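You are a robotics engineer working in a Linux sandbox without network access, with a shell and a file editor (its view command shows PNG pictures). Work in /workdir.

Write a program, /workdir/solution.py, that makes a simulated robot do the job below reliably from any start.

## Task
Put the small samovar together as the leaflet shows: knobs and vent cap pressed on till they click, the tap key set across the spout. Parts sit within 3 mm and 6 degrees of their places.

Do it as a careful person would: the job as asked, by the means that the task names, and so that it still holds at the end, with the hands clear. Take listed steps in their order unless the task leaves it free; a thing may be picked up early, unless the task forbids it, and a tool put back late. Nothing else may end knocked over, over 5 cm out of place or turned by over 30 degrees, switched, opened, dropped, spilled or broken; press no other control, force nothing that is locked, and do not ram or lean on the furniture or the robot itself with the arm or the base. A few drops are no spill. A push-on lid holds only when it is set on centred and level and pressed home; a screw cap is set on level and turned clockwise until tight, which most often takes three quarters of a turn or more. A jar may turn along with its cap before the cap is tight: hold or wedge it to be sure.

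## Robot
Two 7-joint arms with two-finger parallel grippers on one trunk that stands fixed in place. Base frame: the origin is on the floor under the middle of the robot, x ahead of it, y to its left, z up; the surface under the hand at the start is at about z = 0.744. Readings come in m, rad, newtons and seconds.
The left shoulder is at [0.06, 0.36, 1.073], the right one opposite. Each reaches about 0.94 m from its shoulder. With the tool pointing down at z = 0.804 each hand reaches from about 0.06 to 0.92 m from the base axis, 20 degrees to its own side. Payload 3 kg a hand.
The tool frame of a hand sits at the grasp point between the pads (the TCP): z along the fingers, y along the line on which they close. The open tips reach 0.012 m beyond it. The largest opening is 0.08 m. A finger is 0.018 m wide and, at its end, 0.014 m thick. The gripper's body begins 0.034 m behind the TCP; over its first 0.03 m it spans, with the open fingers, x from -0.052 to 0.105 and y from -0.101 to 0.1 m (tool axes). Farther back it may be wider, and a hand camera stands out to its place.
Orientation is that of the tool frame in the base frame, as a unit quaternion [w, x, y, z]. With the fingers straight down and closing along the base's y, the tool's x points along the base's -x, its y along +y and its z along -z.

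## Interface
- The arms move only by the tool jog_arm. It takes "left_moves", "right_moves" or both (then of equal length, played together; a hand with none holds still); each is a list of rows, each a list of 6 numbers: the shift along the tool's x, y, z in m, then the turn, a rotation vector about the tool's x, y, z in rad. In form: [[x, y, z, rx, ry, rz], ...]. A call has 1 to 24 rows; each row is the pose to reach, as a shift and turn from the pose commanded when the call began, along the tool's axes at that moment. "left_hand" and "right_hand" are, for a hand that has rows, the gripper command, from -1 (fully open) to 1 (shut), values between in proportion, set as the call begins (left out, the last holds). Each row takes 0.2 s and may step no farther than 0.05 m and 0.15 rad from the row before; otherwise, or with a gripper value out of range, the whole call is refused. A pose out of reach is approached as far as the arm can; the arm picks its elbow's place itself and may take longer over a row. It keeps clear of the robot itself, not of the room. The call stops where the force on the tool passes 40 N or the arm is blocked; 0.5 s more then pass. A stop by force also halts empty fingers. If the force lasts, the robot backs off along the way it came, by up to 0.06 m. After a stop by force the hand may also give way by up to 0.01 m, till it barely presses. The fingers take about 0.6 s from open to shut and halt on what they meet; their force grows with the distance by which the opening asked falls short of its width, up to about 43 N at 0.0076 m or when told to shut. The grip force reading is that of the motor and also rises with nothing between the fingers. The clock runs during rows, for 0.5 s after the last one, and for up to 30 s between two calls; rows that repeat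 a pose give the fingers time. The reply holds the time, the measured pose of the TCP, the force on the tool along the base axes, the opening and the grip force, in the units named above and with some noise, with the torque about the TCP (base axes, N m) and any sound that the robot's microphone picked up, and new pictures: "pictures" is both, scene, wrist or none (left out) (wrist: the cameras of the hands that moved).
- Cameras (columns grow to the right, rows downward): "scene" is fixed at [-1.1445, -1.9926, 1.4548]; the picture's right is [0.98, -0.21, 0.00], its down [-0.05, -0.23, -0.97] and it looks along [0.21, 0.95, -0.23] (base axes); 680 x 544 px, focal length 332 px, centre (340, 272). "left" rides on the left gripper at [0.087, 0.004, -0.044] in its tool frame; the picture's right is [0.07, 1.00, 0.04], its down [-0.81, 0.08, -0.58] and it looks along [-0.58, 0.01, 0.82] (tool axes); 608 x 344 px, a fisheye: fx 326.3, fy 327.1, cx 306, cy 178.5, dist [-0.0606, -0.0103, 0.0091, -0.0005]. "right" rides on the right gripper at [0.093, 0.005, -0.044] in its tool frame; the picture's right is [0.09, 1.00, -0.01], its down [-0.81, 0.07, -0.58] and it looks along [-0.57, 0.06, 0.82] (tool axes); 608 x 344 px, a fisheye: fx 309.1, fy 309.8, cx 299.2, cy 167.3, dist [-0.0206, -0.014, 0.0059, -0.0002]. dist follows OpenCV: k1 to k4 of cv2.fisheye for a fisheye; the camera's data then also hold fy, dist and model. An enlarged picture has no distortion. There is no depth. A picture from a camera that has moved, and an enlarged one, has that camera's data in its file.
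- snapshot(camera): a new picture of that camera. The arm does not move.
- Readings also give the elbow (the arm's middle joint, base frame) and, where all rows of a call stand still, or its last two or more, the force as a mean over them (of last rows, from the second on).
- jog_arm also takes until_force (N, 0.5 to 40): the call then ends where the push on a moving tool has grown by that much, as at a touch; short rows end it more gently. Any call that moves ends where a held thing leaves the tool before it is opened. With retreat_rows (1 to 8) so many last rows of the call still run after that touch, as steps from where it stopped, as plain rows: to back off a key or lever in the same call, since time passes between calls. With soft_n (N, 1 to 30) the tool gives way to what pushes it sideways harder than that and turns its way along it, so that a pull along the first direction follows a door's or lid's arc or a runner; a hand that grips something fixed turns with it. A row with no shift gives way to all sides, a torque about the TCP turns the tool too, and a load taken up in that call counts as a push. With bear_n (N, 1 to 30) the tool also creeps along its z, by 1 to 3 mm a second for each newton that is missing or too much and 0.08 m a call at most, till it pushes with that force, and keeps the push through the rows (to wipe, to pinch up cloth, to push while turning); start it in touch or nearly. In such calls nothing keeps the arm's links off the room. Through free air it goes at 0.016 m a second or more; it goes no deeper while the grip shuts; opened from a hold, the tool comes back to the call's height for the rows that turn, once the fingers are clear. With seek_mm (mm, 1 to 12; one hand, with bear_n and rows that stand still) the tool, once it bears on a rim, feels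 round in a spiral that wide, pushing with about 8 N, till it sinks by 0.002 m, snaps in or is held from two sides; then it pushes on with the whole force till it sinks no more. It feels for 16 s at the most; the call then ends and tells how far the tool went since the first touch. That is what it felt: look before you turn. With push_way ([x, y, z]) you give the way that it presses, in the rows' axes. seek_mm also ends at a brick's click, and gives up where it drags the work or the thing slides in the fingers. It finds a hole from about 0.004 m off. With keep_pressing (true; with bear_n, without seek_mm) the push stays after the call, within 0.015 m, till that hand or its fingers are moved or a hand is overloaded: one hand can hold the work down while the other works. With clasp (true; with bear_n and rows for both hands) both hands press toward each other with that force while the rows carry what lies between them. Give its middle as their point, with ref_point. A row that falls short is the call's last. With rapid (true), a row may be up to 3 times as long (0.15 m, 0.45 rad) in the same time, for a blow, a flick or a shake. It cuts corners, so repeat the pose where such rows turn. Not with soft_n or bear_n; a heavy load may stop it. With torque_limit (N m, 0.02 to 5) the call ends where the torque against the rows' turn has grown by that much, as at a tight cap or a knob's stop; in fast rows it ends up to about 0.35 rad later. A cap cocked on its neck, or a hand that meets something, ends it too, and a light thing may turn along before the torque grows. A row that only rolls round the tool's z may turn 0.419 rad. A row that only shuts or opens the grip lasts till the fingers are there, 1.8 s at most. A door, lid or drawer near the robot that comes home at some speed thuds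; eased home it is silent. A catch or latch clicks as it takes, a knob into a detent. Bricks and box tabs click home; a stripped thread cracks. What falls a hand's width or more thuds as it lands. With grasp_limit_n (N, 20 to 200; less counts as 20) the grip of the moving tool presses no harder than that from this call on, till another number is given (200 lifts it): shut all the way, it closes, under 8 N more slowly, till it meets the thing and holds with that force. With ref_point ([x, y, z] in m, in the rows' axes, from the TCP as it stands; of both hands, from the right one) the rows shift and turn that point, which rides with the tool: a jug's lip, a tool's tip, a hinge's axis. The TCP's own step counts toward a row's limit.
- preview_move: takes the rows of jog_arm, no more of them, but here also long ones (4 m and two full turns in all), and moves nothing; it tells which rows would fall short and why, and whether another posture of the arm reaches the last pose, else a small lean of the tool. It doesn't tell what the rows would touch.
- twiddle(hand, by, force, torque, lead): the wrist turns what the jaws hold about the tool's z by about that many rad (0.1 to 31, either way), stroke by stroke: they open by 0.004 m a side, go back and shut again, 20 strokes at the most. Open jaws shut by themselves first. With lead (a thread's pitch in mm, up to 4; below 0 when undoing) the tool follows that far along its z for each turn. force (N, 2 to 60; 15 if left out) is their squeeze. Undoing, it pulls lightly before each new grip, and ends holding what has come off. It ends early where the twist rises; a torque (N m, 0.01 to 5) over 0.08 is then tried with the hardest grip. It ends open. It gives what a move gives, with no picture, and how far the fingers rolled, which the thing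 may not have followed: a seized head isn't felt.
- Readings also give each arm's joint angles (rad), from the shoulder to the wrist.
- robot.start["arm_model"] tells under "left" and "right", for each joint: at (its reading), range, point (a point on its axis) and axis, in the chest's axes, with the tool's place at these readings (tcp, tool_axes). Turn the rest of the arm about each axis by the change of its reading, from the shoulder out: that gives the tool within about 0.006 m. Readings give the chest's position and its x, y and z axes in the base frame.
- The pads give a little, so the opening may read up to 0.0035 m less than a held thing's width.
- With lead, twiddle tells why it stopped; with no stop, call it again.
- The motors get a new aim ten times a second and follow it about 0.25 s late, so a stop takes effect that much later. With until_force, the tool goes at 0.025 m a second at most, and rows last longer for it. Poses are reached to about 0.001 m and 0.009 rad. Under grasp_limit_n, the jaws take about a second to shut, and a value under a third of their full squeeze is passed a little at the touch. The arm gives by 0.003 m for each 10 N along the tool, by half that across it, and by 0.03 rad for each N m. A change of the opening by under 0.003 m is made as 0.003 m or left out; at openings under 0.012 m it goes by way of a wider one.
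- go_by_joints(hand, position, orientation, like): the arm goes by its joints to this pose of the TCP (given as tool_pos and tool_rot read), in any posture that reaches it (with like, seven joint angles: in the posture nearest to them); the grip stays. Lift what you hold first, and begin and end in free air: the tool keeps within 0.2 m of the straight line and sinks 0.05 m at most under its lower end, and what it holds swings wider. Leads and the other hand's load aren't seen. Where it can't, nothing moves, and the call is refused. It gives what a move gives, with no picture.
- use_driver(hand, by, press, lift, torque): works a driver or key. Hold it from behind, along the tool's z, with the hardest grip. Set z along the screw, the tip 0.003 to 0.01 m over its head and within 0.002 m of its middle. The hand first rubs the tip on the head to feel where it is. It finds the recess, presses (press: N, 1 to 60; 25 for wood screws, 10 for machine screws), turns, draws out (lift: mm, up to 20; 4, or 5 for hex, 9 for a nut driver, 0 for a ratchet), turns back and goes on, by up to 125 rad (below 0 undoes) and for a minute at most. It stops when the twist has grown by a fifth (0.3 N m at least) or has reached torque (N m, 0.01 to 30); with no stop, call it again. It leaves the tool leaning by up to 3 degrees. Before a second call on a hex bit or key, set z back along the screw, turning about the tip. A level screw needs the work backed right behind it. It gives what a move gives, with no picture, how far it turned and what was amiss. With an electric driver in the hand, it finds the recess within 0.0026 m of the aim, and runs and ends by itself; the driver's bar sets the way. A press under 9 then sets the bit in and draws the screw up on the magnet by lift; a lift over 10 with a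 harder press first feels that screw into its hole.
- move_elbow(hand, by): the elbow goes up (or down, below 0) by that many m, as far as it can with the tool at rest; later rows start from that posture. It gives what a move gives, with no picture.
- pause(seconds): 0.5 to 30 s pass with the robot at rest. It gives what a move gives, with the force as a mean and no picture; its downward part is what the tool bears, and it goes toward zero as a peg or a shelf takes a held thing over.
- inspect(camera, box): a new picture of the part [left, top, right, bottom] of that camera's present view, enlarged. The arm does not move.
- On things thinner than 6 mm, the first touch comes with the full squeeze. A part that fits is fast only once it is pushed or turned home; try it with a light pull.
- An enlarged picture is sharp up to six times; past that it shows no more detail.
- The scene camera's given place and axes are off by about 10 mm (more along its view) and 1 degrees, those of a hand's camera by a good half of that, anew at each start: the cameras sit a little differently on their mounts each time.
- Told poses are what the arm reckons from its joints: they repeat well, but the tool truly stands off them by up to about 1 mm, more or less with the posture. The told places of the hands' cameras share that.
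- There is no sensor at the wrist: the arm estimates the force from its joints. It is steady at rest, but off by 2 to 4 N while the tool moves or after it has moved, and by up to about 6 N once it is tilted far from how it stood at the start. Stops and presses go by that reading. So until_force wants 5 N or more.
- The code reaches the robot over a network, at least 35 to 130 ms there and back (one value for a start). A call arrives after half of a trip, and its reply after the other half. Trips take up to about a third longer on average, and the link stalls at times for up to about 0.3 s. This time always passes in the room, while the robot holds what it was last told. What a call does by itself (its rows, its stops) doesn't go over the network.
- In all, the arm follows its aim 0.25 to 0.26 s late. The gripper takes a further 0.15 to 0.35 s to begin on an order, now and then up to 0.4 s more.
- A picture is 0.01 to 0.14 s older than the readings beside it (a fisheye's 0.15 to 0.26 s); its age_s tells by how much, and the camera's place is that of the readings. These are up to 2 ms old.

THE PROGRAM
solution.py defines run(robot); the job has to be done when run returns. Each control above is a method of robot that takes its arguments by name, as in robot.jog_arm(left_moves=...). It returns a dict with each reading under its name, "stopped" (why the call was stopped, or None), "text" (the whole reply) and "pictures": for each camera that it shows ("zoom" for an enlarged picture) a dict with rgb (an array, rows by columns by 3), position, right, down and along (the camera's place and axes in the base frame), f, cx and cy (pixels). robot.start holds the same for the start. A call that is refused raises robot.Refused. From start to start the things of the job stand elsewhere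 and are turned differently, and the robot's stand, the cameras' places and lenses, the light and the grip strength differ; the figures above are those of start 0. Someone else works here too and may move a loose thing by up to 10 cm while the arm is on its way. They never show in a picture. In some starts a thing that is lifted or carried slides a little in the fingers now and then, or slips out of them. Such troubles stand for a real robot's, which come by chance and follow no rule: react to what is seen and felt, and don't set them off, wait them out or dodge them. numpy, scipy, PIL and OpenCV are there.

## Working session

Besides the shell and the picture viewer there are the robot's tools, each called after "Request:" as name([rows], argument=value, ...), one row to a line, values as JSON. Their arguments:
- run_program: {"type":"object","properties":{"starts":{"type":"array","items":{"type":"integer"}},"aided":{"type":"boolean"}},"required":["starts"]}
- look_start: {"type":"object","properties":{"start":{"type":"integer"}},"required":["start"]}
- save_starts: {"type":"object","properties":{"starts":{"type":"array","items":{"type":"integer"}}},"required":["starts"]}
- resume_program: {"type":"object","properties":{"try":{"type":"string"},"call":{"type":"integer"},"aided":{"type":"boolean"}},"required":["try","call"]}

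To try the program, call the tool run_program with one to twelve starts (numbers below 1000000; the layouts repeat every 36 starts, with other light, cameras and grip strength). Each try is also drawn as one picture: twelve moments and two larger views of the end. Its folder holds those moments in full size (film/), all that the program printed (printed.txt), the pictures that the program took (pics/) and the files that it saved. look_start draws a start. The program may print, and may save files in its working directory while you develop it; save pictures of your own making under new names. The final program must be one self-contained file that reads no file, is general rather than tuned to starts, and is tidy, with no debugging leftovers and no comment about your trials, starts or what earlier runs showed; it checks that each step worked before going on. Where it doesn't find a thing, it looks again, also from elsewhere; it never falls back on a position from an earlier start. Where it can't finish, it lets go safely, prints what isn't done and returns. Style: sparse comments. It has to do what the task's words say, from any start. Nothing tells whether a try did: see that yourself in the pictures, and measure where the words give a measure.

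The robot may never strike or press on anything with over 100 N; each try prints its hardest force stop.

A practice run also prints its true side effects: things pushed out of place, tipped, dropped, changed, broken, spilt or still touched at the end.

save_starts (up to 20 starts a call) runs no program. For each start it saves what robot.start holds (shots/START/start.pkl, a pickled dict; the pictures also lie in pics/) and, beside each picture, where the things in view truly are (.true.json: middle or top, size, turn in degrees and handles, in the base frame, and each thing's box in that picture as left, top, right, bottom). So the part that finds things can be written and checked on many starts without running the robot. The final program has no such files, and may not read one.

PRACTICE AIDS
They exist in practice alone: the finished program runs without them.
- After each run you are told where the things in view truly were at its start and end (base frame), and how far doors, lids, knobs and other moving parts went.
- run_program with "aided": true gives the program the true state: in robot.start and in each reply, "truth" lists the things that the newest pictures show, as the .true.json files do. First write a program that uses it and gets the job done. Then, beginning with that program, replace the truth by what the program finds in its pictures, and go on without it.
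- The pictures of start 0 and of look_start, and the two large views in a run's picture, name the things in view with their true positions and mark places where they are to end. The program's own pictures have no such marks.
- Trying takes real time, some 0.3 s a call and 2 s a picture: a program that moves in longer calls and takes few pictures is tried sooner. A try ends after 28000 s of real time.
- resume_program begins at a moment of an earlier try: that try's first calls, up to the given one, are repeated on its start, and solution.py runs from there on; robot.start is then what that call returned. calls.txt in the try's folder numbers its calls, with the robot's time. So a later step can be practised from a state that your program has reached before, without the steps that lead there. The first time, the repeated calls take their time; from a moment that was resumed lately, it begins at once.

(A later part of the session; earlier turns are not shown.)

```bash
cd /workdir && cat src/a_head.py src/c_kit.py src/g_arm.py
```

```text
"""Assembles the small samovar with two arms, guided by the hand cameras and by touch."""
import contextlib
import copy
import itertools
from collections import namedtuple

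import cv2
import numpy as np
from numpy.linalg import inv
from scipy import ndimage
from scipy.optimize import least_squares
from scipy.spatial import cKDTree
from scipy.spatial.transform import Rotation

MM = 1e-3
DEG = np.pi / 180
UP = np.array([0.0, 0.0, 1.0])
DOWN = np.diag([-1.0, 1.0, -1.0])
STRAIGHT_ELBOW = 0.62
WIDEST = 80 * MM
TABLE_GUESS = 0.74
TABLE_AREA = (0.2, 1.08), (-0.66, 0.66)
WORK_AREA = (0.38, 0.88), (-0.5, 0.5)
CELL = 4 * MM
ON_TABLE = (20, 20, 0.01, 0.01, 0.01, 20)
PROPPED = (20, 20, 4, 25, 25, 25)


class Failed(Exception):
    """A step could not be done."""


class Lost(Failed):
    """Something is not where it was."""


# ---------------------------------------------------------------- geometry

def rot(v):
    return cv2.Rodrigues(np.asarray(v, float))[0]


def rot_x(a):
    return rot([a, 0, 0])


def rot_y(a):
    return rot([0, a, 0])


def rot_z(a):
    return rot([0, 0, a])


def rotvec(R):
    return Rotation.from_matrix(R).as_rotvec()


def frame(p=(0, 0, 0), R=None):
    T = np.eye(4)
    T[:3, 3] = p
    if R is not None:
        T[:3, :3] = R
    return T


def spun(a):
    return frame(R=rot_z(a))


def carry(T, X):
    return np.asarray(X, float) @ T[:3, :3].T + T[:3, 3]


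def shifted(T, d):
    return frame(T[:3, 3] + d, T[:3, :3])


def norm(v):
    return np.linalg.norm(v, axis=-1)


def unit(v):
    return v / (norm(v)[..., None] + 1e-12)


def wrap(a):
    return (a + np.pi) % (2 * np.pi) - np.pi


def heading(v):
    return np.arctan2(v[1], v[0])


def angle(a, b):
    return np.arccos(np.clip(unit(a) @ unit(b), -1, 1))


def turn_onto(a, b):
    """The least rotation that takes direction a to direction b."""
    return rot(unit(np.cross(a, b)) * angle(a, b))


def between(A, B, t):
    w = rotvec(A[:3, :3].T @ B[:3, :3])
    return frame(A[:3, 3] + t * (B[:3, 3] - A[:3, 3]), A[:3, :3] @ rot(t * w))


def apart(A, B):
    return norm(A[:3, 3] - B[:3, 3]), norm(rotvec(A[:3, :3].T @ B[:3, :3]))


def grid(xs, ys, step, z):
    x, y = np.meshgrid(np.arange(*xs, step), np.arange(*ys, step), indexing="ij")
    return np.stack([x, y, np.full_like(x, z)], -1)


class Shape:
    """A part made of lathes, with its origin in the middle of its foot and z along its axis."""

    def __init__(self, lathes, scale, pinned=False):
        self.lathes, self.scale, self.pinned = lathes, scale, pinned
        self.rings = [lathe.rings() * scale for lathe in lathes]
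        self.corners = np.concatenate(self.rings).reshape(-1, 3)
        self.height = self.corners[:, 2].max()
        self.middle = np.array([0, 0, self.height / 2])
        self.radius = norm(self.corners - self.middle).max()
        self.cloud = scale * np.concatenate([lathe.surface(7 * MM) for lathe in lathes])

    def edges(self, eye, step):
        found = [lathe.edges(eye / self.scale, step / self.scale) for lathe in self.lathes]
        X, tangents, outline = map(np.concatenate, zip(*found))
        return X * self.scale, tangents, outline

    def hides(self, X, eye):
        hidden = np.zeros(len(X), bool)
        for lathe in self.lathes:
            hidden[~hidden] = lathe.hides(X[~hidden] / self.scale, eye / self.scale)
        return hidden

    def lying(self, spot, yaw, tilt, roll=0.0):
        """The pose with its middle over a spot on a level surface."""
        R = rot_z(yaw) @ rot_y(tilt) @ rot_z(roll)
        return frame(spot - np.r_[(R @ self.middle)[:2], (self.corners @ R[2]).min()], R)


# In mm: the height of the grip and of the lowest fingertip over the part's foot, the width there and
# how far the part slides onto its seat.
Part = namedtuple("Part", "grip floor width travel")
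PARTS = {
    "key": Part(33, 22, 32.8, 22),
    "basket": Part(57, 51.7, 33.9, 50),
    "lid": Part(22, 15.5, 44.0, 47),
    "knob": Part(11, 2.5, 17.9, 9),
    "cap": Part(7, 2.5, 16.9, 8),
    "damper": Part(18, 13, 13.0, 7),
    "crown": Part(55, 44, 57.9, 63),
}
KEY_ON_EDGE = Part(40, 29, 5, 22)
UPENDED = {
    "basket": Part(12, -50, 26.6, 0),
    "knob": Part(11, -50, 17.9, 0),
    "cap": Part(6, -50, 16.9, 0),
    "damper": Part(8, -50, 33.9, 0),
    "crown": Part(9, -50, 51.6, 0),
}
# The tilts and rolls at which a part can rest, in degrees.
RESTS = {
    "key": [(0, 0), (80.5, 12), (80.5, -12), (99.5, 15), (99.5, -15), (72.4, 90)],
    "basket": [(0, 0), (85.5, 0), (180, 0)],
    "lid": [(0, 0)],
    "knob": [(90, 0), (0, 0), (180, 0)],
    "cap": [(0, 0), (90, 0), (180, 0)],
    "damper": [(0, 0), (141, 0), (180, 0)],
    "crown": [(0, 0), (86.2, 0), (180, 0)],
}
STEPS = ("key", "basket", "lid", "knob", "knob", "cap", "damper", "crown")
KEYED = {"key": 2, "lid": 1}
CLICKS = ("knob", "cap")
DARK = ("knob", "basket")
# What each part goes on, and where its foot then is in that one's frame, in mm.
SEATS = {
    "key": ("body", [(118, 0, 76)]),
    "basket": ("body", [(0, 0, 168.1)]),
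    "lid": ("body", [(0, 0, 172.1)]),
    "knob": ("lid", [(0, 47, 13), (0, -47, 13)]),
    "cap": ("lid", [(47, 0, 13)]),
    "damper": ("basket", [(0, 0, 55)]),
    "crown": ("lid", [(0, 0, 13)]),
}


def make_kit(scale):
    """The parts' shapes. The body's x points along the spout, the lid's toward the vent."""
    level = rot_y(np.pi / 2)
    pin = [(0, 13), (2.72, 13), (2.72, 20), (1.8, 22), (0, 22)]
    kit = {
        "body": [
            Lathe([(0, 50), (33, 50), (61, 66.3), (70.2, 79.1), (75.9, 104.4), (75.9, 144.9),
                   (73.2, 160.5), (70.4, 165.7), (63.3, 171.8), (64, 178.1), (63, 178.1),
                   (62, 171.8), (72, 154), (72, 103), (51, 61), (17, 53), (17, 217),
                   (16.5, 218.1), (15.7, 218.1), (15.7, 61), (0, 61)], crease=55),
            Lathe([(0, 66), (6.1, 66), (10.5, 72), (10.5, 95), (11.5, 98), (7.15, 98),
                   (6.15, 97), (6.15, 72), (0, 72)], (118, 0, 0), crease=40),
            rod(5.3, 50, (0, 102, 152), level), rod(5.3, 50, (0, -102, 152), level),
            rod(5.8, 44, (88, 0, 82), level)],
        "key": [
            Lathe([(0, 0), (4, 0), (5.48, 2), (5.48, 22), (8.96, 22), (8.96, 25), (4, 28),
                   (0, 28)], crease=40),
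            hoop(6.4, 2.5, (0, 7.5, 36)), hoop(6.4, 2.5, (0, -7.5, 36)), hoop(6.4, 2.5, (0, 0, 46))],
        "basket": [
            Lathe([(0, 0), (11.5, 0), (13.3, 3), (13.3, 50), (16.96, 50), (16.96, 62), (13.95, 62),
                   (12.2, 60), (12.2, 2), (0, 2)])],
        "lid": [
            Lathe([(19, 11), (56, 7), (57.5, 0), (58.5, 0), (59.7, 1.5), (59.7, 6), (66, 6), (66, 9),
                   (57.8, 13), (22, 13), (22, 28), (21, 29), (18, 29), (18, 12)]),
            Lathe(pin, (0, 47, 0)), Lathe(pin, (0, -47, 0)),
            Lathe([(0, 13), (4.47, 13), (4.47, 19), (3.3, 21), (0, 21)], (47, 0, 0))],
        "knob": [
            Lathe([(0, 10), (3.35, 10), (3.35, 1), (4.35, 0), (6.96, 0), (6.96, 4), (8.93, 7),
                   (8.93, 18), (5.96, 22), (0, 22)], crease=40)],
        "cap": [
            Lathe([(0, 9), (5.1, 9), (5.1, 1), (6.1, 0), (8.46, 0), (8.46, 12), (5.5, 14.5), (0, 15)],
                  crease=40)],
        "damper": [
            Lathe([(0, 0), (11.1, 0), (12.3, 1.5), (12.3, 7), (16.96, 7), (16.96, 9), (6.5, 12),
                   (6.5, 22), (4, 25), (0, 25)], crease=45)],
        "crown": [
            Lathe([(23.3, 0), (25.8, 0), (25.8, 13), (24.5, 15), (24.5, 39), (28.95, 47.5),
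                   (28.95, 62), (27.9, 62), (27.9, 47.5), (23.3, 39.3)], crease=45)],
    }
    kit["trim"] = ([rod(38, 34, (0, 0, 33)), rod(8, 30, (140, 0, 80), level), rod(10, 42, (146, 0, 62))]
                   + [rod(7, 110, (0, y, 7), level) for y in range(-48, 49, 16)]
                   + [rod(7, 46, (x, 88 * y, 134), rot_x(-y * 38 * DEG)) for x in (-20, 20) for y in (-1, 1)])
    return {name: Shape(lathes, scale, name == "lid") for name, lathes in kit.items()}


def row_count(A, B):
    """How many rows a straight move takes at a safe speed."""
    shift, turn = apart(A, B)
    if min(A[2, 3], B[2, 3]) > TABLE_GUESS + 0.34:
        return max(shift / (45 * MM), turn / 0.14)
    return max(shift / (24 * MM), (A[2, 3] - B[2, 3]) / (12 * MM), turn / 0.09)


class Arm:
    """One arm with its gripper and camera."""

    def __init__(self, robot, name):
        self.robot, self.name = robot, name
        start = robot.start
        chest = frame(start["chest position"], np.array(start["chest axes"]).T)
        self.chain = Chain(start["arm_model"][name], chest)
        self.side = self.chain.side
        self.home = frame([0.33, 0.56 * self.side, 1.12], DOWN)
        self.clicked = False
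        self.read(start)
        self.goal = frame(self.pose[:3, 3], self.chain.tool[:3, :3])
        self.opening = self.width
        self.camera = Camera()
        self.lens = View(start["pictures"][name], self.camera)
        self.mount = inv(self.goal) @ self.lens.told
        q = self.q * [0, 1, 0, 1, 0, 1, 1]
        q[0] = self.bearing(self.home[:3, 3]) * self.chain.axes[0, 2]
        path = self.chain.paths(self.chain.forward(q[None])[0][0], self.home[None], 0)
        self.posture = self.chain.follow(q, path)[0][0, -1]
        self.load, self.hold, self.origin = None, None, None
        self.held_width, self.free_opening = 0, 0

    def read(self, reply):
        w, x, y, z = reply[f"{self.name}_tool_rot"]
        self.pose = frame(reply[f"{self.name}_tool_pos"], Rotation.from_quat([x, y, z, w]).as_matrix())
        self.q = np.array(reply[f"{self.name}_joint angles"])
        self.width = reply[f"{self.name}_grip_width"]
        self.force = np.array(reply[f"{self.name}_force"])
        self.squeeze = reply[f"{self.name}_gripper_force"]
        self.clicked |= any(line.startswith("heard") and ("snap" in line or "click" in line)
                            for line in reply["text"].splitlines())
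        self.still = False

    def run(self, poses, step=45 * MM, strained=False, **options):
        """Goes through the poses, slowly where it is among the things. Gives the reason if it was stopped."""
        rows = []
        for A, B in zip([self.goal] + list(poses), poses):
            n = int(max(apart(A, B)[0] / step, row_count(A, B))) + 1
            rows += [between(A, B, (k + 1) / n) for k in range(n)]
        for batch in (rows[k:k + 24] for k in range(0, len(rows), 24)):
            steps = [inv(self.goal) @ T for T in batch]
            options[f"{self.name}_moves"] = [np.r_[T[:3, 3], rotvec(T[:3, :3])].tolist() for T in steps]
            reply = self.robot.jog_arm(**options)
            self.read(reply)
            self.goal = batch[-1]
            shift, turn = apart(self.goal, self.pose)
            if reply["stopped"] or (not strained and (shift > 1.5 * MM or turn > DEG)):
                self.goal = frame(self.pose[:3, 3], (self.pose if turn > DEG else self.goal)[:3, :3])
            if reply["stopped"]:
                return reply["stopped"]
        return None

    def reach(self, T, within=1.2 * MM):
        """Takes out what error a move to T has left."""
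        for _ in range(3):
            if within < apart(self.pose, T)[0] < 20 * MM:
                self.run([frame(self.goal[:3, 3] + T[:3, 3] - self.pose[:3, 3], T[:3, :3])])
        shift, turn = apart(self.pose, T)
        return shift < max(within, 3 * MM) and turn < 2 * DEG

    def take_posture(self, T, q):
        x, y, z, w = Rotation.from_matrix(T[:3, :3]).as_quat().tolist()
        try:
            reply = self.robot.go_by_joints(hand=self.name, position=T[:3, 3].tolist(),
                                            orientation=[w, x, y, z], like=q.tolist())
        except self.robot.Refused as refusal:
            return str(refusal)
        self.read(reply)
        self.goal = self.pose if reply["stopped"] else T
        return reply["stopped"]

    def room_at(self, poses):
        """How far from their limits the joints would be at each pose (rad)."""
        room = self.chain.follow(self.posture, self.chain.paths(self.home, poses, 0)[:, CROSSING])[1]
        return np.where(room.min(1) > -1, room[:, -1], -1)

    def grip(self, opening, **options):
        self.opening = float(np.clip(opening, 0, WIDEST))
        options[f"{self.name}_hand"] = 1 - 2 * self.opening / WIDEST
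        for _ in range(3):
            if not self.run([self.goal] * 2, strained=True, **options):
                break

    def open(self):
        if self.opening < WIDEST:
            self.grip(WIDEST)

    def rest(self):
        if not self.still:
            self.read(self.robot.pause(seconds=0.5))
            self.still = True

    def view_from(self, T):
        """The camera's geometry with the tool at T."""
        view = copy.copy(self.lens)
        view.told = T @ self.mount
        return view

    def snapshot(self):
        self.rest()
        return View(self.robot.snapshot(camera=self.name)["pictures"][self.name], self.camera)

    def zoom(self, X, radius):
        """An enlarged picture of the ball round X."""
        self.rest()
        view = self.view_from(self.pose)
        side = int(np.clip(2 * radius / view.pixel_size(X), 56, view.size.min()))
        corner = np.clip(view.project(X) - side / 2, 0, view.size - side).astype(int).tolist()
        reply = self.robot.inspect(camera=self.name, box=corner + [c + side for c in corner])
        return View(reply["pictures"]["zoom"], self.camera)

    def sight(self, X, azimuth, elevation, distance):
        """The tool pose from which the camera looks at X."""
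        mount = self.mount @ self.camera.error
        R = rot_z(azimuth) @ rot_y(elevation - np.arcsin(mount[2, 2])) @ DOWN
        return frame(X - R @ carry(mount, [0, 0, distance]), R)

    def bearing(self, X):
        return heading(X - self.chain.shoulder)
```

```bash
cd /workdir && cat src/h_room.py
```

```text
# ---------------------------------------------------------------- the room

Route = namedtuple("Route", "path swing end")
SWINGS = (0, 0.5, -0.5, 1.0, -1.0)
TOPSY = 115 * DEG


def standing(T):
    return abs(T[2, 2]) > np.cos(25 * DEG)


class Thing:
    """A part and where it is."""

    def __init__(self, name, shape, T, score=1.0):
        self.name, self.shape, self.T, self.score = name, shape, T, score
        self.seated, self.evidence = False, 0.0

    @property
    def sure(self):
        return self.score > (0.64 if self.name in DARK else 0.7)

    @property
    def middle(self):
        return carry(self.T, self.shape.middle)

    @property
    def spot(self):
        return np.r_[self.middle[:2], carry(self.T, self.shape.corners)[:, 2].min()]

    @property
    def cloud(self):
        return carry(self.T, self.shape.cloud)

    @property
    def opening(self):
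        return self.size("width") + 10 * MM

    @property
    def tilt(self):
        return angle(self.T[:3, 2], UP)

    @property
    def roll(self):
        """How far a lying part is turned about its axis from having its y level."""
        return 0.0 if standing(self.T) else np.arctan2(self.T[2, 1], -self.T[2, 0])

    def size(self, what):
        part = PARTS[self.name]
        if self.name == "key" and abs(np.sin(self.roll)) > 0.6:
            part = KEY_ON_EDGE
        elif self.tilt > TOPSY:
            part = UPENDED.get(self.name, part)
        return getattr(part, what) * MM * self.shape.scale


class Obstacles:
    """Points that the hand, its load and the arm must keep off."""

    def __init__(self, points, table):
        self.points, self.table, self.tree = points, table, cKDTree(points)

    def gap(self, X, limit):
        near = self.tree.query(X, distance_upper_bound=limit)[0]
        return np.minimum(np.minimum(near, limit), X[..., 2] - self.table)

    def hand_gap(self, T, opening, limit=20 * MM):
        centre, half = hand_boxes(opening)
        local = carry(inv(T), self.points)
        near = (local > (centre - half).min(0) - limit) & (local < (centre + half).max(0) + limit)
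        gap = norm(np.maximum(np.abs(local[near.all(1), None] - centre) - half, 0)).min(initial=limit)
        return min(gap, 4 * (carry(T, hand_corners(opening))[..., 2].min() - self.table))

    def loaded_gap(self, T, opening, load, limit):
        gap = self.hand_gap(T, opening, limit)
        return gap if load is None else min(gap, self.gap(carry(T, load), limit).min())

    def passable(self, path, opening, load, margin):
        """Whether a path keeps the margin, or nearly as much as its ends do."""
        ends = [(T, self.loaded_gap(T, opening, load, margin)) for T in (path[0], path[-1])]
        for T in path[1:-1]:
            needed = min(gap + 0.1 * apart(T, end)[0] for end, gap in ends)
            if self.loaded_gap(T, opening, load, margin) < 0.7 * min(needed, margin) - MM:
                return False
        return True

    def skim(self, path, opening, load, margin):
        """The heights that carry a load along a path just clear of what is under it."""
        outline = np.r_[load, hand_corners(opening).reshape(-1, 3)]
        heights = []
        for T in path:
            floor = self.table + margin - (outline @ T[2, :3]).min()
            z = floor + 0.26
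            while z > floor:
                spare = self.loaded_gap(shifted(T, (z - T[2, 3]) * UP), opening, load, 0.08) - margin
                if spare < 3 * MM:
                    break
                z = max(floor, z - spare - 4 * MM)
            heights.append(z)
        heights[0], heights[-1] = path[0, 2, 3], path[-1, 2, 3]
        k = np.arange(len(path))
        return (heights - 50 * MM * np.maximum(np.abs(k[:, None] - k) - 0.7, 0)).max(1)


def leaflet_points(cells, blocked):
    """The leaflet is a sheet that leans back from the straight front of a large blocked region."""
    far = cells[:, 0, 0] > 0.66
    x, y = cells[far, 0, 0][blocked[far].argmax(0)], cells[0, :, 1]
    inner = (x > 0.68) & (x < 1.0)
    if inner.sum() < 10:
        return np.zeros((0, 3))
    lines = [(slope, a - slope * b) for slope in np.arange(-0.6, 0.6, 0.02) for a, b in np.c_[x, y][inner][::4]]
    line = max(lines, key=lambda line: (np.abs(np.polyval(line, y) - x)[inner] < 6 * MM).sum())
    behind = x - np.polyval(line, y)
    stretches = ndimage.label(behind < 20 * MM)[0] * (behind > -20 * MM)
    y = y[stretches == 1 + np.bincount(stretches)[1:].argmax()]
    y = np.arange(y.min() - CELL, y.max() + 3 * CELL, 2 * CELL)
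    foot = np.c_[np.polyval(line, y), y, 0 * y + cells[0, 0, 2]]
    back = 0.52 * unit(np.array([1, -line[0], 0]))
    levels = np.arange(0, 0.29, 0.01)
    return np.concatenate([foot + z * (UP + back) for z in levels]
                          + [foot[[0, -1]] + z * UP + d * back for z in levels for d in np.arange(z, 0.36, 0.02)])


def thinned(path):
    kept = [path[0]]
    for T, after in zip(path[1:], path[2:]):
        bent = angle(T[:3, 3] - kept[-1][:3, 3], after[:3, 3] - T[:3, 3]) > 0.3
        if row_count(kept[-1], after) > 0.98 or (bent and apart(kept[-1], T)[0] > MM):
            kept.append(T)
    return kept[1:] + [path[-1]]


def stroke(*poses):
    return np.array([poses[0]] + [between(A, B, k / 5) for A, B in zip(poses, poses[1:]) for k in range(1, 6)])


class Room:
    """What stands on the table, how to look at it and how to get the arms round it."""

    def __init__(self, robot):
        self.arms = [Arm(robot, name) for name in ("left", "right")]
        self.table = TABLE_GUESS
        self.kit, self.body, self.things = None, None, []
        self.clutter = grid(*TABLE_AREA, 0.02, TABLE_GUESS + 0.28).reshape(-1, 3)
        self.spots = np.zeros((0, 3))
        self.spurned = []

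    def obstacles(self, without=None):
        points = [self.clutter] + [thing.cloud for thing in self.things if thing is not without]
        if self.body:
            points.append(carry(self.body.T, self.kit["trim"].cloud))
        return Obstacles(np.concatenate(points), self.table)

    def on_table(self, T):
        return T[2, 3] < self.table + 0.068

    def rise(self, thing, T):
        """How far a thing at T has to go up to be free."""
        return 22 * MM if self.on_table(T) else thing.size("travel") + HOVER

    def links_clear(self, arm, track, obstacles, slack):
        centres, radii = arm.chain.spheres(track)
        other = self.arms[arm is self.arms[0]]
        theirs, sizes = other.chain.spheres(other.posture[None])
        return ((obstacles.gap(centres, 0.12) > radii + 8 * MM * slack).all()
                and (norm(centres[:, :, None] - theirs[0]) > radii[:, None] + sizes + 0.03 * slack).all()
                and centres[:, :9, 0].min() > 0.14 + 0.02 * slack and centres[..., 0].max() < 0.99 - 0.02 * slack)

    def route(self, arm, start, q, poses, opening, obstacles, load=None, margin=20 * MM, low=False, slack=1):
        """A free way to the first of the poses, from which the arm can go straight on through the others."""
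        top = max(start[2, 3], poses[0][2, 3])
        high = max(top + 0.02, self.table + 0.3)
        ways = [(0, 0), (top, 0), (top + 0.05, 0), (top, 0.6), (high, 0), (high, 0.6), (high + 0.07, 0),
                (high + 0.07, 0.5), (high + 0.07, -0.5), (high + 0.07, 1.2)]
        if low:
            heights = obstacles.skim(arm.chain.paths(start, poses[0][None], 0)[0, CROSSING], opening, load, margin)
            ways[:0] = [(np.maximum(heights, self.table + z), 0) for z in (0, 0.08, 0.13)]
        paths = np.concatenate([arm.chain.paths(start, poses[0][None], *way) for way in ways])
        onward = np.tile(stroke(*poses), (len(ways), 1, 1, 1))
        out, back = paths[:, :-8], np.concatenate([paths[:, -9:], onward], 1)
        tracks, room = arm.chain.follow(q, out)
        good = room.min(1) > np.clip(room[:, 0] - 0.01, -0.3, 0.05 * slack)
        for swing in SWINGS if len(poses) > 1 else (0,):
            if not good.any():
                break
            chosen = np.flatnonzero(good)
            turned = np.array([arm.chain.swung(q, swing) if swing else q for q in tracks[chosen, -1]])
            for k, like, track, room in zip(chosen, turned, *arm.chain.follow(turned, back[chosen])):
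                if room.min() > 0.05 * slack and self.links_clear(arm, track, obstacles, slack):
                    good[k] = (self.links_clear(arm, tracks[k], obstacles, slack)
                               and obstacles.passable(paths[k], opening, load, margin))
                    if good[k]:
                        return Route(paths[k], like if swing else None, track[-1])
        return None

    def go(self, arm, *poses, margin=20 * MM, slacks=(1, 0), within=2.5 * MM):
        """Takes the hand to the first of the poses. False if there is no way."""
        shift, turn = apart(arm.goal, poses[0])
        if shift < 5 * MM and turn < DEG and len(poses) == 1:
            return True
        load = arm.load and carry(arm.hold, arm.load.shape.cloud)
        obstacles = self.obstacles(arm.load)
        for slack in slacks:
            route = self.route(arm, arm.goal, arm.q, poses, arm.width, obstacles, load, margin, bool(arm.load), slack)
            if route:
                break
        else:
            return False
        if route.swing is None:
            stop = arm.run(thinned(route.path))
        else:
            stop = (arm.run(thinned(route.path[:-8])) or arm.take_posture(arm.goal, route.swing)
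                    or arm.run(thinned(route.path[-9:])))
        if stop or not arm.reach(poses[0], within):
            raise Lost(f"the {arm.name} arm was stopped on its way" if stop else f"the {arm.name} arm fell short")
        return True

    def visit(self, arm, T, margin=20 * MM):
        """Takes an empty hand to a viewpoint. False if it doesn't get there."""
        try:
            return self.go(arm, T, margin=margin, slacks=(1,), within=20 * MM)
        except Lost:
            return False

    def park(self, arm, leeway=0.4):
        for back in (0, 0, 0.06):
            try:
                if self.go(arm, arm.home, slacks=(1, 0, -2), within=20 * MM):
                    break
            except Lost:
                pass
            rise = max(0, self.table + 0.36 - arm.goal[2, 3])
            arm.run([shifted(arm.goal, np.array([-back, 0, rise]))], until_force=15)
        if np.abs(arm.q - arm.posture).max() > leeway or apart(arm.pose, arm.home)[0] > 0.02:
            arm.take_posture(arm.home, arm.posture)

    def make_way(self, arm):
        self.park(self.arms[arm is self.arms[0]])

    def nearest_arms(self, X):
        return sorted(self.arms, key=lambda arm: norm(X - arm.chain.shoulder) + 0.3 * norm(X - arm.pose[:3, 3]))

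    def overview(self, offset=0.0):
        """Whole pictures of the table from all sides."""
        views = []
        for arm in self.arms:
            self.make_way(arm)
            self.park(arm)
            arm.open()
            for x, y, turn in ((0.38, 0.25, 0), (0.66, 0.12, -20), (0.68, 0.5, -90)):
                R = rot_z(arm.side * turn * DEG)
                if self.visit(arm, frame([x, arm.side * y, 1.15] + arm.side * offset * R[:, 1], R @ DOWN)):
                    views.append(arm.snapshot())
        return views

    def survey(self, views):
        """Maps what is in the way. Gives the cells that hold something not yet known."""
        cells, heights = relief(views, self.table)
        wide = ndimage.binary_opening(np.pad(heights > 0, 12, constant_values=True), np.ones((11, 11)))
        labels, _ = ndimage.label(wide[12:-12, 12:-12] & ~self.covered(cells))
        blocked = np.isin(labels, labels[(heights > 0.29) & (labels > 0)])
        rest = (heights > 0) | specks(cells + 8 * MM * UP, views)
        rest &= ~ndimage.binary_dilation(blocked, iterations=2) & ~self.covered(cells)
        top = cv2.convexHull(np.argwhere(heights.T == 0).astype(np.int32))
        top = cv2.fillConvexPoly(np.zeros(rest.shape, np.uint8), top, 1)
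        rest &= ndimage.binary_erosion(top, iterations=5) & (cells[..., 0] < 0.98)
        self.clutter = np.concatenate([leaflet_points(cells, blocked)] + [
            cells[rest & (heights >= z)] + z * UP for z in np.arange(5, 70, 6) * MM])
        self.spots = cells[ndimage.distance_transform_edt(np.pad(~blocked, 1))[1:-1, 1:-1] * CELL > 0.09]
        return cells, rest

    def covered(self, cells):
        clouds = [thing.cloud for thing in self.things] + [carry(self.body.T, self.kit["trim"].cloud)]
        points = np.concatenate(clouds)
        low = np.concatenate([cloud[:, 2] < self.table + (0.02 if thing is self.body else 0.07)
                              for thing, cloud in zip(self.things + [self.body], clouds)])
        return cKDTree(points[low, :2]).query(cells[..., :2], distance_upper_bound=0.01)[0] < 8 * MM

    def measure_body(self, offset):
        """Finds the body, and by it the table's height, the parts' size and how the cameras sit.

        Gives the whole pictures of the table, or None if the pictures don't bear the result out.
        """
        for arm in self.arms:
            arm.camera.error = np.eye(4)
        overview = self.overview(offset)
        self.set_body(*find_body(overview))
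        self.survey(overview)
        views = []
        for arm in self.arms[::-1]:
            self.make_way(arm)
            for turn, elevation, distance in ((60, 30, 0.36), (40, 70, 0.25), (-50, 50, 0.24),
                                              (-15, 15, 0.24), (0, 50, 0.42)):
                for ease in (0, 0.25, 0.5, 0.75, 1):
                    azimuth = arm.bearing(self.body.middle) - arm.side * turn * (1 - ease) * DEG
                    pitch = (elevation + ease * (40 - elevation)) * DEG
                    stand = arm.sight(self.body.middle, azimuth, pitch, distance + 0.04 * ease)
                    if self.visit(arm, stand, 40 * MM):
                        views.append(arm.zoom(self.body.middle, 0.14))
                        break
        shape, T = self.body.shape, self.body.T
        sightings = [sighting(shape, T, view) for view in views]
        self.set_body(*calibrate(shape, T, views, (6, 4, 3, 2, 2), sightings))
        supports = [Trace(self.body.shape, self.body.T, view).support() for view in views]
        return overview if len(views) > 6 and np.sort(supports)[1] > 0.45 else None

    def set_body(self, T, scale):
        self.kit, self.table = make_kit(scale), T[2, 3]
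        self.body = Thing("body", self.kit["body"], T)
        self.body.seated = True
        self.things = [self.body]

    def riders(self, host):
        return [thing for thing in self.things[1:] if thing.seated and SEATS[thing.name][0] == host.name]

    def move(self, thing, T):
        """Notes a new pose for a thing and all that sits on it."""
        for rider in self.riders(thing):
            self.move(rider, T @ inv(thing.T) @ rider.T)
        thing.T = T

    def outline(self, host):
        """A thing's shape together with what has clicked onto it, and those parts."""
        riders = [thing for thing in self.riders(host) if thing.name in CLICKS]
        lathes = [Lathe(thing.shape.lathes[0].a / MM, carry(inv(host.T), thing.T[:3, 3]) / host.shape.scale / MM)
                  for thing in riders]
        return Shape(host.shape.lathes + lathes, host.shape.scale, host.shape.pinned), riders

    def follow_body(self, overview=()):
        """Measures anew where the body stands and how its lid is turned. False if it isn't seen there."""
        body = self.body
        if on_bare(body.cloud, overview) > 0.02:
            guesses = [body.T @ spun(a * DEG) for a in range(0, 360, 6)]
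            for radius in (0.22, 0.04):
                T = locate(body.shape, guesses, overview, radius, (200, 200) + ON_TABLE[2:])[0]
                guesses = [T @ inv(guesses[0]) @ guess for guess in guesses]
            self.move(body, T)
            self.survey(overview)
        view = self.peer(body.middle, 0.14, 0.36, body)
        if view is None:
            return False
        guesses = [body.T @ spun(a * DEG) for a in range(-20, 21, 4)]
        T, support = locate(body.shape, guesses, [view], 25 * MM, ON_TABLE, others=self.around(body.middle, 0.1, body))
        if support < 0.5:
            return False
        self.move(body, T)
        for lid in set(self.named("lid")) & set(self.riders(body)):
            shape, riders = self.outline(lid)
            others = self.around(lid.middle, 0.1, lid, *riders)
            self.move(lid, turn_by_pins(shape, lid.T, view, others, 40))
        return True

    def peer(self, X, radius, distance, thing=None, turns=(0, 40, -40, 80, -80, 120, -120)):
        """An enlarged picture of the ball round X from where nothing else hides it, or None."""
        obstacles = self.obstacles()
        others = [other.cloud for other in self.things if not (thing and other.seated)]
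        blinds = cKDTree(np.concatenate(others + [self.clutter[norm(self.clutter - X) > radius], [X - UP]]))

        def in_sight(eye):
            return blinds.query(np.linspace(X + 25 * MM * unit(eye - X), eye, 80))[0].min() > 12 * MM

        for arm in self.arms:
            view = arm.view_from(arm.pose)
            ray = X - view.eye
            if (0 in turns and view.inside(view.project(X), 0.8 * radius / view.pixel_size(X))
                    and angle(ray, view.T[:3, 2]) < 20 * DEG and angle(ray, -UP) < 55 * DEG
                    and norm(ray) < 1.4 * distance and in_sight(view.eye)):
                return arm.zoom(X, radius)
        for elevation, arm, turn in itertools.product((50, 35, 70), self.nearest_arms(X), turns):
            T = arm.sight(X, arm.bearing(X) - arm.side * turn * DEG, elevation * DEG, distance)
            if (in_sight(arm.view_from(T).eye) and obstacles.hand_gap(T, WIDEST) >= 20 * MM
                    and arm.room_at(T[None])[0] > 0.15):
                self.make_way(arm)
                if self.visit(arm, T):
                    arm.open()
                    return arm.zoom(X, radius)
        return None

    def wanted(self):
        """The parts that aren't surely found."""
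        return [name for name in PARTS if sum(thing.sure for thing in self.named(name)) < STEPS.count(name)]

    def take_stock(self, overview):
        """Looks closely at whatever the whole pictures show on the table."""
        self.things = [thing for thing in self.things
                       if thing.seated or (thing.sure and on_bare(thing.cloud, overview) < 0.04)]
        cells, unknown = self.survey(overview)
        closeups = []
        while unknown.any() and self.wanted():
            depth = ndimage.gaussian_filter(ndimage.distance_transform_edt(unknown), 1) * unknown
            spot, size = cells.reshape(-1, 3)[depth.argmax()], depth.max() * CELL
            if size < 1.5 * MM:
                break
            view = next((view for X, view in closeups if norm(X - spot) < 32 * MM), None)
            if view is None:
                view = self.peer(spot + 20 * MM * UP, 55 * MM + size / 2, 0.3)
                closeups += [(spot, view)] if view else []
            thing = view and self.identify(self.wanted(), spot, view, overview)
            if thing:
                self.add(thing)
                unknown &= ~self.covered(cells)
            unknown &= norm(cells - spot) > max(size, 10 * MM) + CELL
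        self.survey(overview)

    def add(self, thing):
        self.things.append(thing)
        same = self.named(thing.name)
        if len(same) > STEPS.count(thing.name):
            self.things.remove(min(same, key=lambda other: other.score + other.seated))

    def named(self, name):
        return [thing for thing in self.things if thing.name == name]

    def around(self, X, radius, *without):
        """The shapes and poses of the things that may hide a place."""
        return [(thing.shape, thing.T) for thing in self.things
                if thing not in without and norm(thing.middle - X) < radius + thing.shape.radius]

    def identify(self, names, spot, view, overview=(), radius=18 * MM, without=None, thorough=True):
        """The part that stands or lies near this spot of a level surface, or None."""
        others = self.around(spot, 0.05, without)

        def fitted(name, rests, doubt, tries, least):
            shape = self.kit[name]
            guesses = [shape.lying(spot, yaw * DEG, tilt * DEG, roll * DEG) for tilt, roll in rests
                       for yaw in range(0, 360, 15 if tilt % 180 or name == "key" else 360)]
            if all(on_bare(carry(T, shape.cloud[::9]), overview) > 0.5 for T in guesses):
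                return None
            T, support = locate(shape, guesses, [view], radius, doubt, others=others, tries=tries)
            thing = Thing(name, shape, T, support - 2 * on_bare(carry(T, shape.cloud), overview))
            thing.evidence = (thing.score - 0.5) * Trace(shape, T, view, others).length
            taken = any(norm(other.middle - thing.middle) < 15 * MM for other in self.things if other is not without)
            return thing if thing.score > least and not taken and coloured_like(thing, view) else None

        found = [fitted(name, [rest], ON_TABLE, 3, 0.58) for name in names for rest in RESTS[name]]
        if thorough and len(names) < 3 and not any(thing and thing.sure for thing in found):
            for name in names:
                rests = itertools.product(range(15, 180, 15), range(0, 180, 30 if name == "key" else 180))
                found.append(fitted(name, rests, PROPPED, 12, 0.66))
        return max(filter(None, found), key=lambda thing: (thing.sure, thing.evidence), default=None)


def coloured_like(thing, view):
    """Whether the pixels within a thing are dark or not, as that part is."""
    away = ndimage.distance_transform_edt(view.silhouette(thing.shape, thing.T) == 0) * view.pixel_size(thing.middle)
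    light = view.rgb.max(2)
    inside, round_it = light[away == 0], light[(away > 0) & (away < 3.5 * MM)]
    if min(len(inside), len(round_it)) < 50:
        return False
    if thing.name in DARK:
        return np.percentile(inside, 70) < 0.82 * np.percentile(round_it, 30)
    return np.percentile(inside, 70) > 0.4 * np.median(round_it)
```

```bash
cd /workdir && cat src/i_plan.py
```

```text
# ---------------------------------------------------------------- planning

Plan = namedtuple("Plan", "arm grip roll goal opening rough cost")
APPROACH = 50 * MM
HOVER = 12 * MM


def backed(T, distance=APPROACH):
    return shifted(T, -distance * T[:3, 2])


def grips(room, thing, goal, rough):
    """Tool poses in the part's frame that close across its axis, as deep as they can, at several leans.

    Each comes with a roll of the open hand, which the part follows as the fingers shut.
    """
    upright = min(thing.T[2, 2], goal[2, 2]) > 0.9
    if upright:
        leans = np.arange(-60, 61, 10) if rough else np.arange(-30, 31, 10)
    else:
        leans = thing.tilt / DEG + (np.arange(-60, 61, 15) if rough else np.arange(-55, 56, 5))
        leans = np.r_[leans, -leans]
    rolls = (0, 22, -22) if upright and rough and thing.name != "lid" else (0,)
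    itself = Obstacles(thing.shape.cloud, -1)
    for flip, lean, roll in itertools.product((0,) if upright else (0, np.pi), leans, rolls):
        R = rot_z(flip - thing.roll) @ rot_y(-lean * DEG) @ DOWN
        G = backed(frame(thing.size("grip") * UP, R), 3 * MM)
        G = shifted(G, max(0, thing.size("floor") - carry(G, FINGERTIPS)[:, 2].min()) * UP)
        for T in (thing.T, goal):
            ground = carry(T, thing.shape.corners)[:, 2].min()
            G = shifted(G, max(0, ground + 1.3 * MM - carry(T @ G, FINGERTIPS)[:, 2].min()) * T[2, :3])
        if thing.name == "lid":
            basket = room.kit["basket"].corners - 4 * MM * UP
            G = shifted(G, max(0, -28.5 * MM - carry(inv(G), basket)[:, 2].min()) / -R[2, 2] * UP)
        steep = (thing.T @ G)[2, 2] < (-0.45 if rough and not roll else -0.6) and (goal @ G)[2, 2] < 0.1
        if steep and itself.hand_gap(G, thing.opening) > MM:
            yield shifted(G, 3 * MM * bool(roll) * UP), frame(R=rot_x(roll * DEG))


def spins(thing, T, rough=False):
    """Turns in a thing's own frame that make no difference to the grip, or that a rough grip may ignore."""
    angles = np.arange(0, 360, 15) * DEG
    if standing(T):
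        return np.array([spun(a) for a in angles[::12 if thing.name == "key" and not rough else 1]])
    if not rough:
        return np.eye(4)[None]
    angles = angles if thing.shape.radius < 16 * MM else angles[::12]
    return np.array([inv(T) @ nudged(T, thing.size("grip") * UP, np.r_[0, 0, 0, 0, 0, a]) for a in angles])


def reach_cost(arm, poses):
    room = arm.room_at(poses)
    twist = arm.chain.stance(poses)[:, 6] - heading((poses[:, :3, 3] - arm.chain.shoulder).T)
    return np.where(room > 0.07, (np.maximum(0.4 - room, 0) / 0.2) ** 2 + 0.2 * twist ** 2, np.inf)


def pose_costs(room, poses, opening, obstacles, rise):
    """What each arm makes of each tool pose."""
    flat = poses.reshape(-1, 4, 4)
    costs = np.array([np.maximum(reach_cost(arm, flat), reach_cost(arm, frame(rise * UP) @ flat))
                      for arm in room.arms])
    costs += (np.arccos(np.clip(-flat[:, 2, 2], -1, 1)) / (45 * DEG)) ** 2
    wrists = flat[:, None, :3, 3] - np.array([0.135, 0.19, 0.245])[:, None] * flat[:, None, :3, 2]
    costs[:, obstacles.gap(wrists, 0.06).min(1) < 0.055] = np.inf
    for k in np.flatnonzero(np.isfinite(costs).any(0)):
        gap = min(obstacles.hand_gap(backed(flat[k], d), opening) for d in (0, APPROACH / 2))
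        if gap < 1.5 * MM:
            costs[:, k] = np.inf
        else:
            sideways = obstacles.hand_gap(shifted(flat[k], 6 * MM * UP), opening)
            costs[:, k] += max(0, 4 - gap / MM) ** 2 / 4 + max(0, 14 - sideways / MM) ** 2 / 30
            costs[:, k] += 5 * sum(np.less(apart(flat[k], T), (20 * MM, 25 * DEG)).all() for T in room.spurned)
    return costs.reshape(2, *poses.shape[:2])


def pick_options(room, thing, goal, rough):
    """Grips with their rolls, spins, the opening, and what each arm makes of each grip at each spin."""
    holds, rolls = np.reshape(list(grips(room, thing, goal, rough)), (-1, 2, 4, 4)).swapaxes(0, 1)
    first = spins(thing, thing.T, rough)
    opening = thing.opening + 7 * MM * (rough and not standing(thing.T))
    cost = np.zeros((2, 0, len(first)))
    if len(holds):
        cost = pose_costs(room, thing.T @ first @ (holds @ rolls)[:, None], opening, room.obstacles(thing), 0.03)
    return holds, rolls, first, opening, cost + 8 * np.abs(rolls[:, 1, 2, None])


def plan_move(room, thing, goal, limit=np.inf, rough=False):
    """The best way to take a thing to a goal pose in one go, or None."""
    holds, rolls, first, opening, cost = pick_options(room, thing, goal, rough)
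    if not (cost < limit).any():
        return None
    obstacles, last = room.obstacles(thing), spins(thing, goal)
    places = goal @ last @ holds[:, None]
    blind = (places @ room.arms[0].mount)[..., 2, 3] < goal[2, 3] + 25 * MM
    placing = pose_costs(room, places, opening, obstacles, thing.size("travel")) + 2 * blind
    cost = cost[..., None] + placing[:, :, None]
    if thing.name == "lid":
        between_pins = np.abs(first[:, 0, 0] * first[:, 0, 1]) > 0.4
        cost[:, :, ~np.diag(between_pins)] = np.inf
    best = None
    for _ in range(30 if rough else 14):
        a, h, i, j = np.unravel_index(cost.argmin(), cost.shape)
        if not cost[a, h, i, j] < (best.cost if best else limit):
            break
        plan = Plan(room.arms[a], first[i] @ holds[h], rolls[h], goal @ last[j] @ inv(first[i]), opening, rough,
                    cost[a, h, i, j])
        picking, placing = rehearse(room, thing, plan, obstacles)
        if plan.cost + picking + placing < (best.cost if best else limit):
            best = plan._replace(cost=plan.cost + picking + placing)
        cost[a, h, i, j] = np.inf
        cost[a, h, i] += picking
        cost[a, :, i] += 0.3 * bool(picking)
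        cost[a, :, :, j] += 0.6 * bool(placing)
    return best


def pick_poses(room, thing, plan):
    pick = thing.T @ plan.grip @ plan.roll
    return backed(pick), pick, shifted(pick, room.rise(thing, thing.T) * UP)


def place_poses(room, thing, goal, grip):
    place = goal @ grip
    return shifted(place, room.rise(thing, goal) * UP), place, backed(place)


def rehearse(room, thing, plan, obstacles):
    """The added costs of getting to the thing and of carrying it on."""
    arm = plan.arm
    picking, placing = pick_poses(room, thing, plan), place_poses(room, thing, plan.goal, plan.grip)

    def roomy(poses):
        return all(obstacles.hand_gap(T, plan.opening) > 1.4 * MM for T in stroke(*poses))

    there = roomy(picking) and room.route(arm, arm.home, arm.posture, picking, plan.opening, obstacles)
    if not there:
        return np.inf, 0
    load = carry(inv(plan.grip), thing.shape.cloud)
    for k, start in enumerate((picking[-1], backed(picking[-1]))):
        on = (roomy(placing) and roomy((picking[-1], start))
              and room.route(arm, start, there.end, placing, thing.size("width"), obstacles, load))
        if on:
            return 1.5 * (there.swing is not None), 1.5 * (on.swing is not None) + k
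    return 0, np.inf


def plan_detour(room, thing, seats, limit, rough):
    """A move to a free spot from which the thing is easier to fit, or None. What is upside down gets tipped over."""
    if np.isinf(pick_options(room, thing, thing.T, rough)[-1]).all():
        return None
    clear = cKDTree(room.obstacles(thing).points[:, :2]).query(room.spots[:, :2])[0] - thing.shape.radius
    merit = 3 * np.minimum(clear, 0.09) - norm((room.spots[:, :2] - (0.52, 0)) * (1, 0.4))
    merit[clear < 0.015] = -np.inf
    merit -= 0.15 * norm(room.spots - thing.middle)
    tilt = thing.tilt
    slopes = [tilt - 75 * DEG] if tilt > TOPSY else []
    if tilt > 25 * DEG and (rough or tilt < TOPSY):
        slopes.append(tilt)
    for _ in range(6):
        if not np.isfinite(merit.max(initial=-np.inf)):
            break
        spot = room.spots[merit.argmax()]
        merit[norm(room.spots - spot) < 0.1] = -np.inf
        goals = [thing.shape.lying(spot, yaw * DEG, slope, thing.roll)
                 for slope in slopes for yaw in (180, 135, 225, 90, 270)]
        if tilt < TOPSY:
            goals += [frame(spot) @ spun(yaw * DEG) for yaw in ((0, 90, 45, -45) if thing.name in KEYED else (0,))]
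        for goal in goals:
            now, thing.T = thing.T, goal
            onward = tilt > TOPSY or not seats or any(plan_move(room, thing, seat, limit) for seat in seats)
            thing.T = now
            plan = onward and plan_move(room, thing, goal, rough=rough)
            if plan:
                return plan
    return None


def plan_step(room, loose, seats):
    """The thing to take next and the plan for it, which is None if there is no way."""
    plans = [(plan_move(room, thing, seat), thing) for thing in loose for seat in seats]
    plan, thing = min(plans, key=lambda p: p[0].cost if p[0] else np.inf)
    if plan:
        return thing, plan.cost > 10 and plan_detour(room, thing, seats, plan.cost - 3, False) or plan
    for rough, thing in itertools.product((False, True), loose):
        plan = plan_detour(room, thing, seats, np.inf, rough)
        if plan:
            break
    return thing, plan


def plan_clearing(room, loose):
    """A part that crowds the loose things and a plan to move it off, which is None if there is none."""
    crowded = cKDTree(np.concatenate([thing.cloud for thing in loose]))
    gaps = {other: crowded.query(other.cloud)[0].min() - other.shape.height
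            for other in room.things if not other.seated and other not in loose}
    for other, rough in itertools.product(sorted(gaps, key=gaps.get), (False, True)):
        plan = gaps[other] < 20 * MM and plan_detour(room, other, (), np.inf, rough)
        if plan:
            return other, plan
    return None, None


def plan_shift(room, loose):
    """A new pose for the body at which one of the loose things can be fitted, or None."""
    body, origin = room.body, room.body.T
    outline = np.r_[body.shape.cloud, room.kit["trim"].cloud]
    room.clutter = room.clutter[norm((room.clutter - origin[:3, 3])[:, :2]) > 0.09]
    others = cKDTree(np.concatenate([room.clutter] + [thing.cloud for thing in room.things if not thing.seated]))
    options = []
    for step, yaw in itertools.product(disc_grid(0.17, 0.04), (0, 0.5, -0.5, 1, -1)):
        goal = shifted(origin, np.r_[step, 0]) @ spun(yaw)
        away = min(norm(thing.middle - goal[:3, 3]) for thing in loose)
        crowding = sum(max(0, 0.17 - norm(thing.middle - goal[:3, 3])) for thing in room.things if not thing.seated)
        astray = max(norm(goal[:2, 3] - (0.62, 0)), 0.12)
        if astray < 0.3 and norm(room.spots - goal[:3, 3]).min() < CELL:
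            options.append((0.6 * norm(step) + 0.04 * abs(yaw) + astray + crowding - min(away, 0.3), goal))
    tried = [origin]
    for _, goal in sorted(options, key=lambda option: option[0]):
        way = np.concatenate([carry(T, outline) for T in stroke(origin, between(origin, goal, 0.5), goal)[1:]])
        if (all(apart(goal, T)[0] > 0.02 for T in tried) and len(tried) < 20
                and others.query(way, distance_upper_bound=0.01)[0].min() > 8 * MM):
            tried.append(goal)
            room.move(body, goal)
            plan = plan_step(room, loose, room.seats(loose[0].name))[1]
            room.move(body, origin)
            if plan:
                return goal
    return None
```

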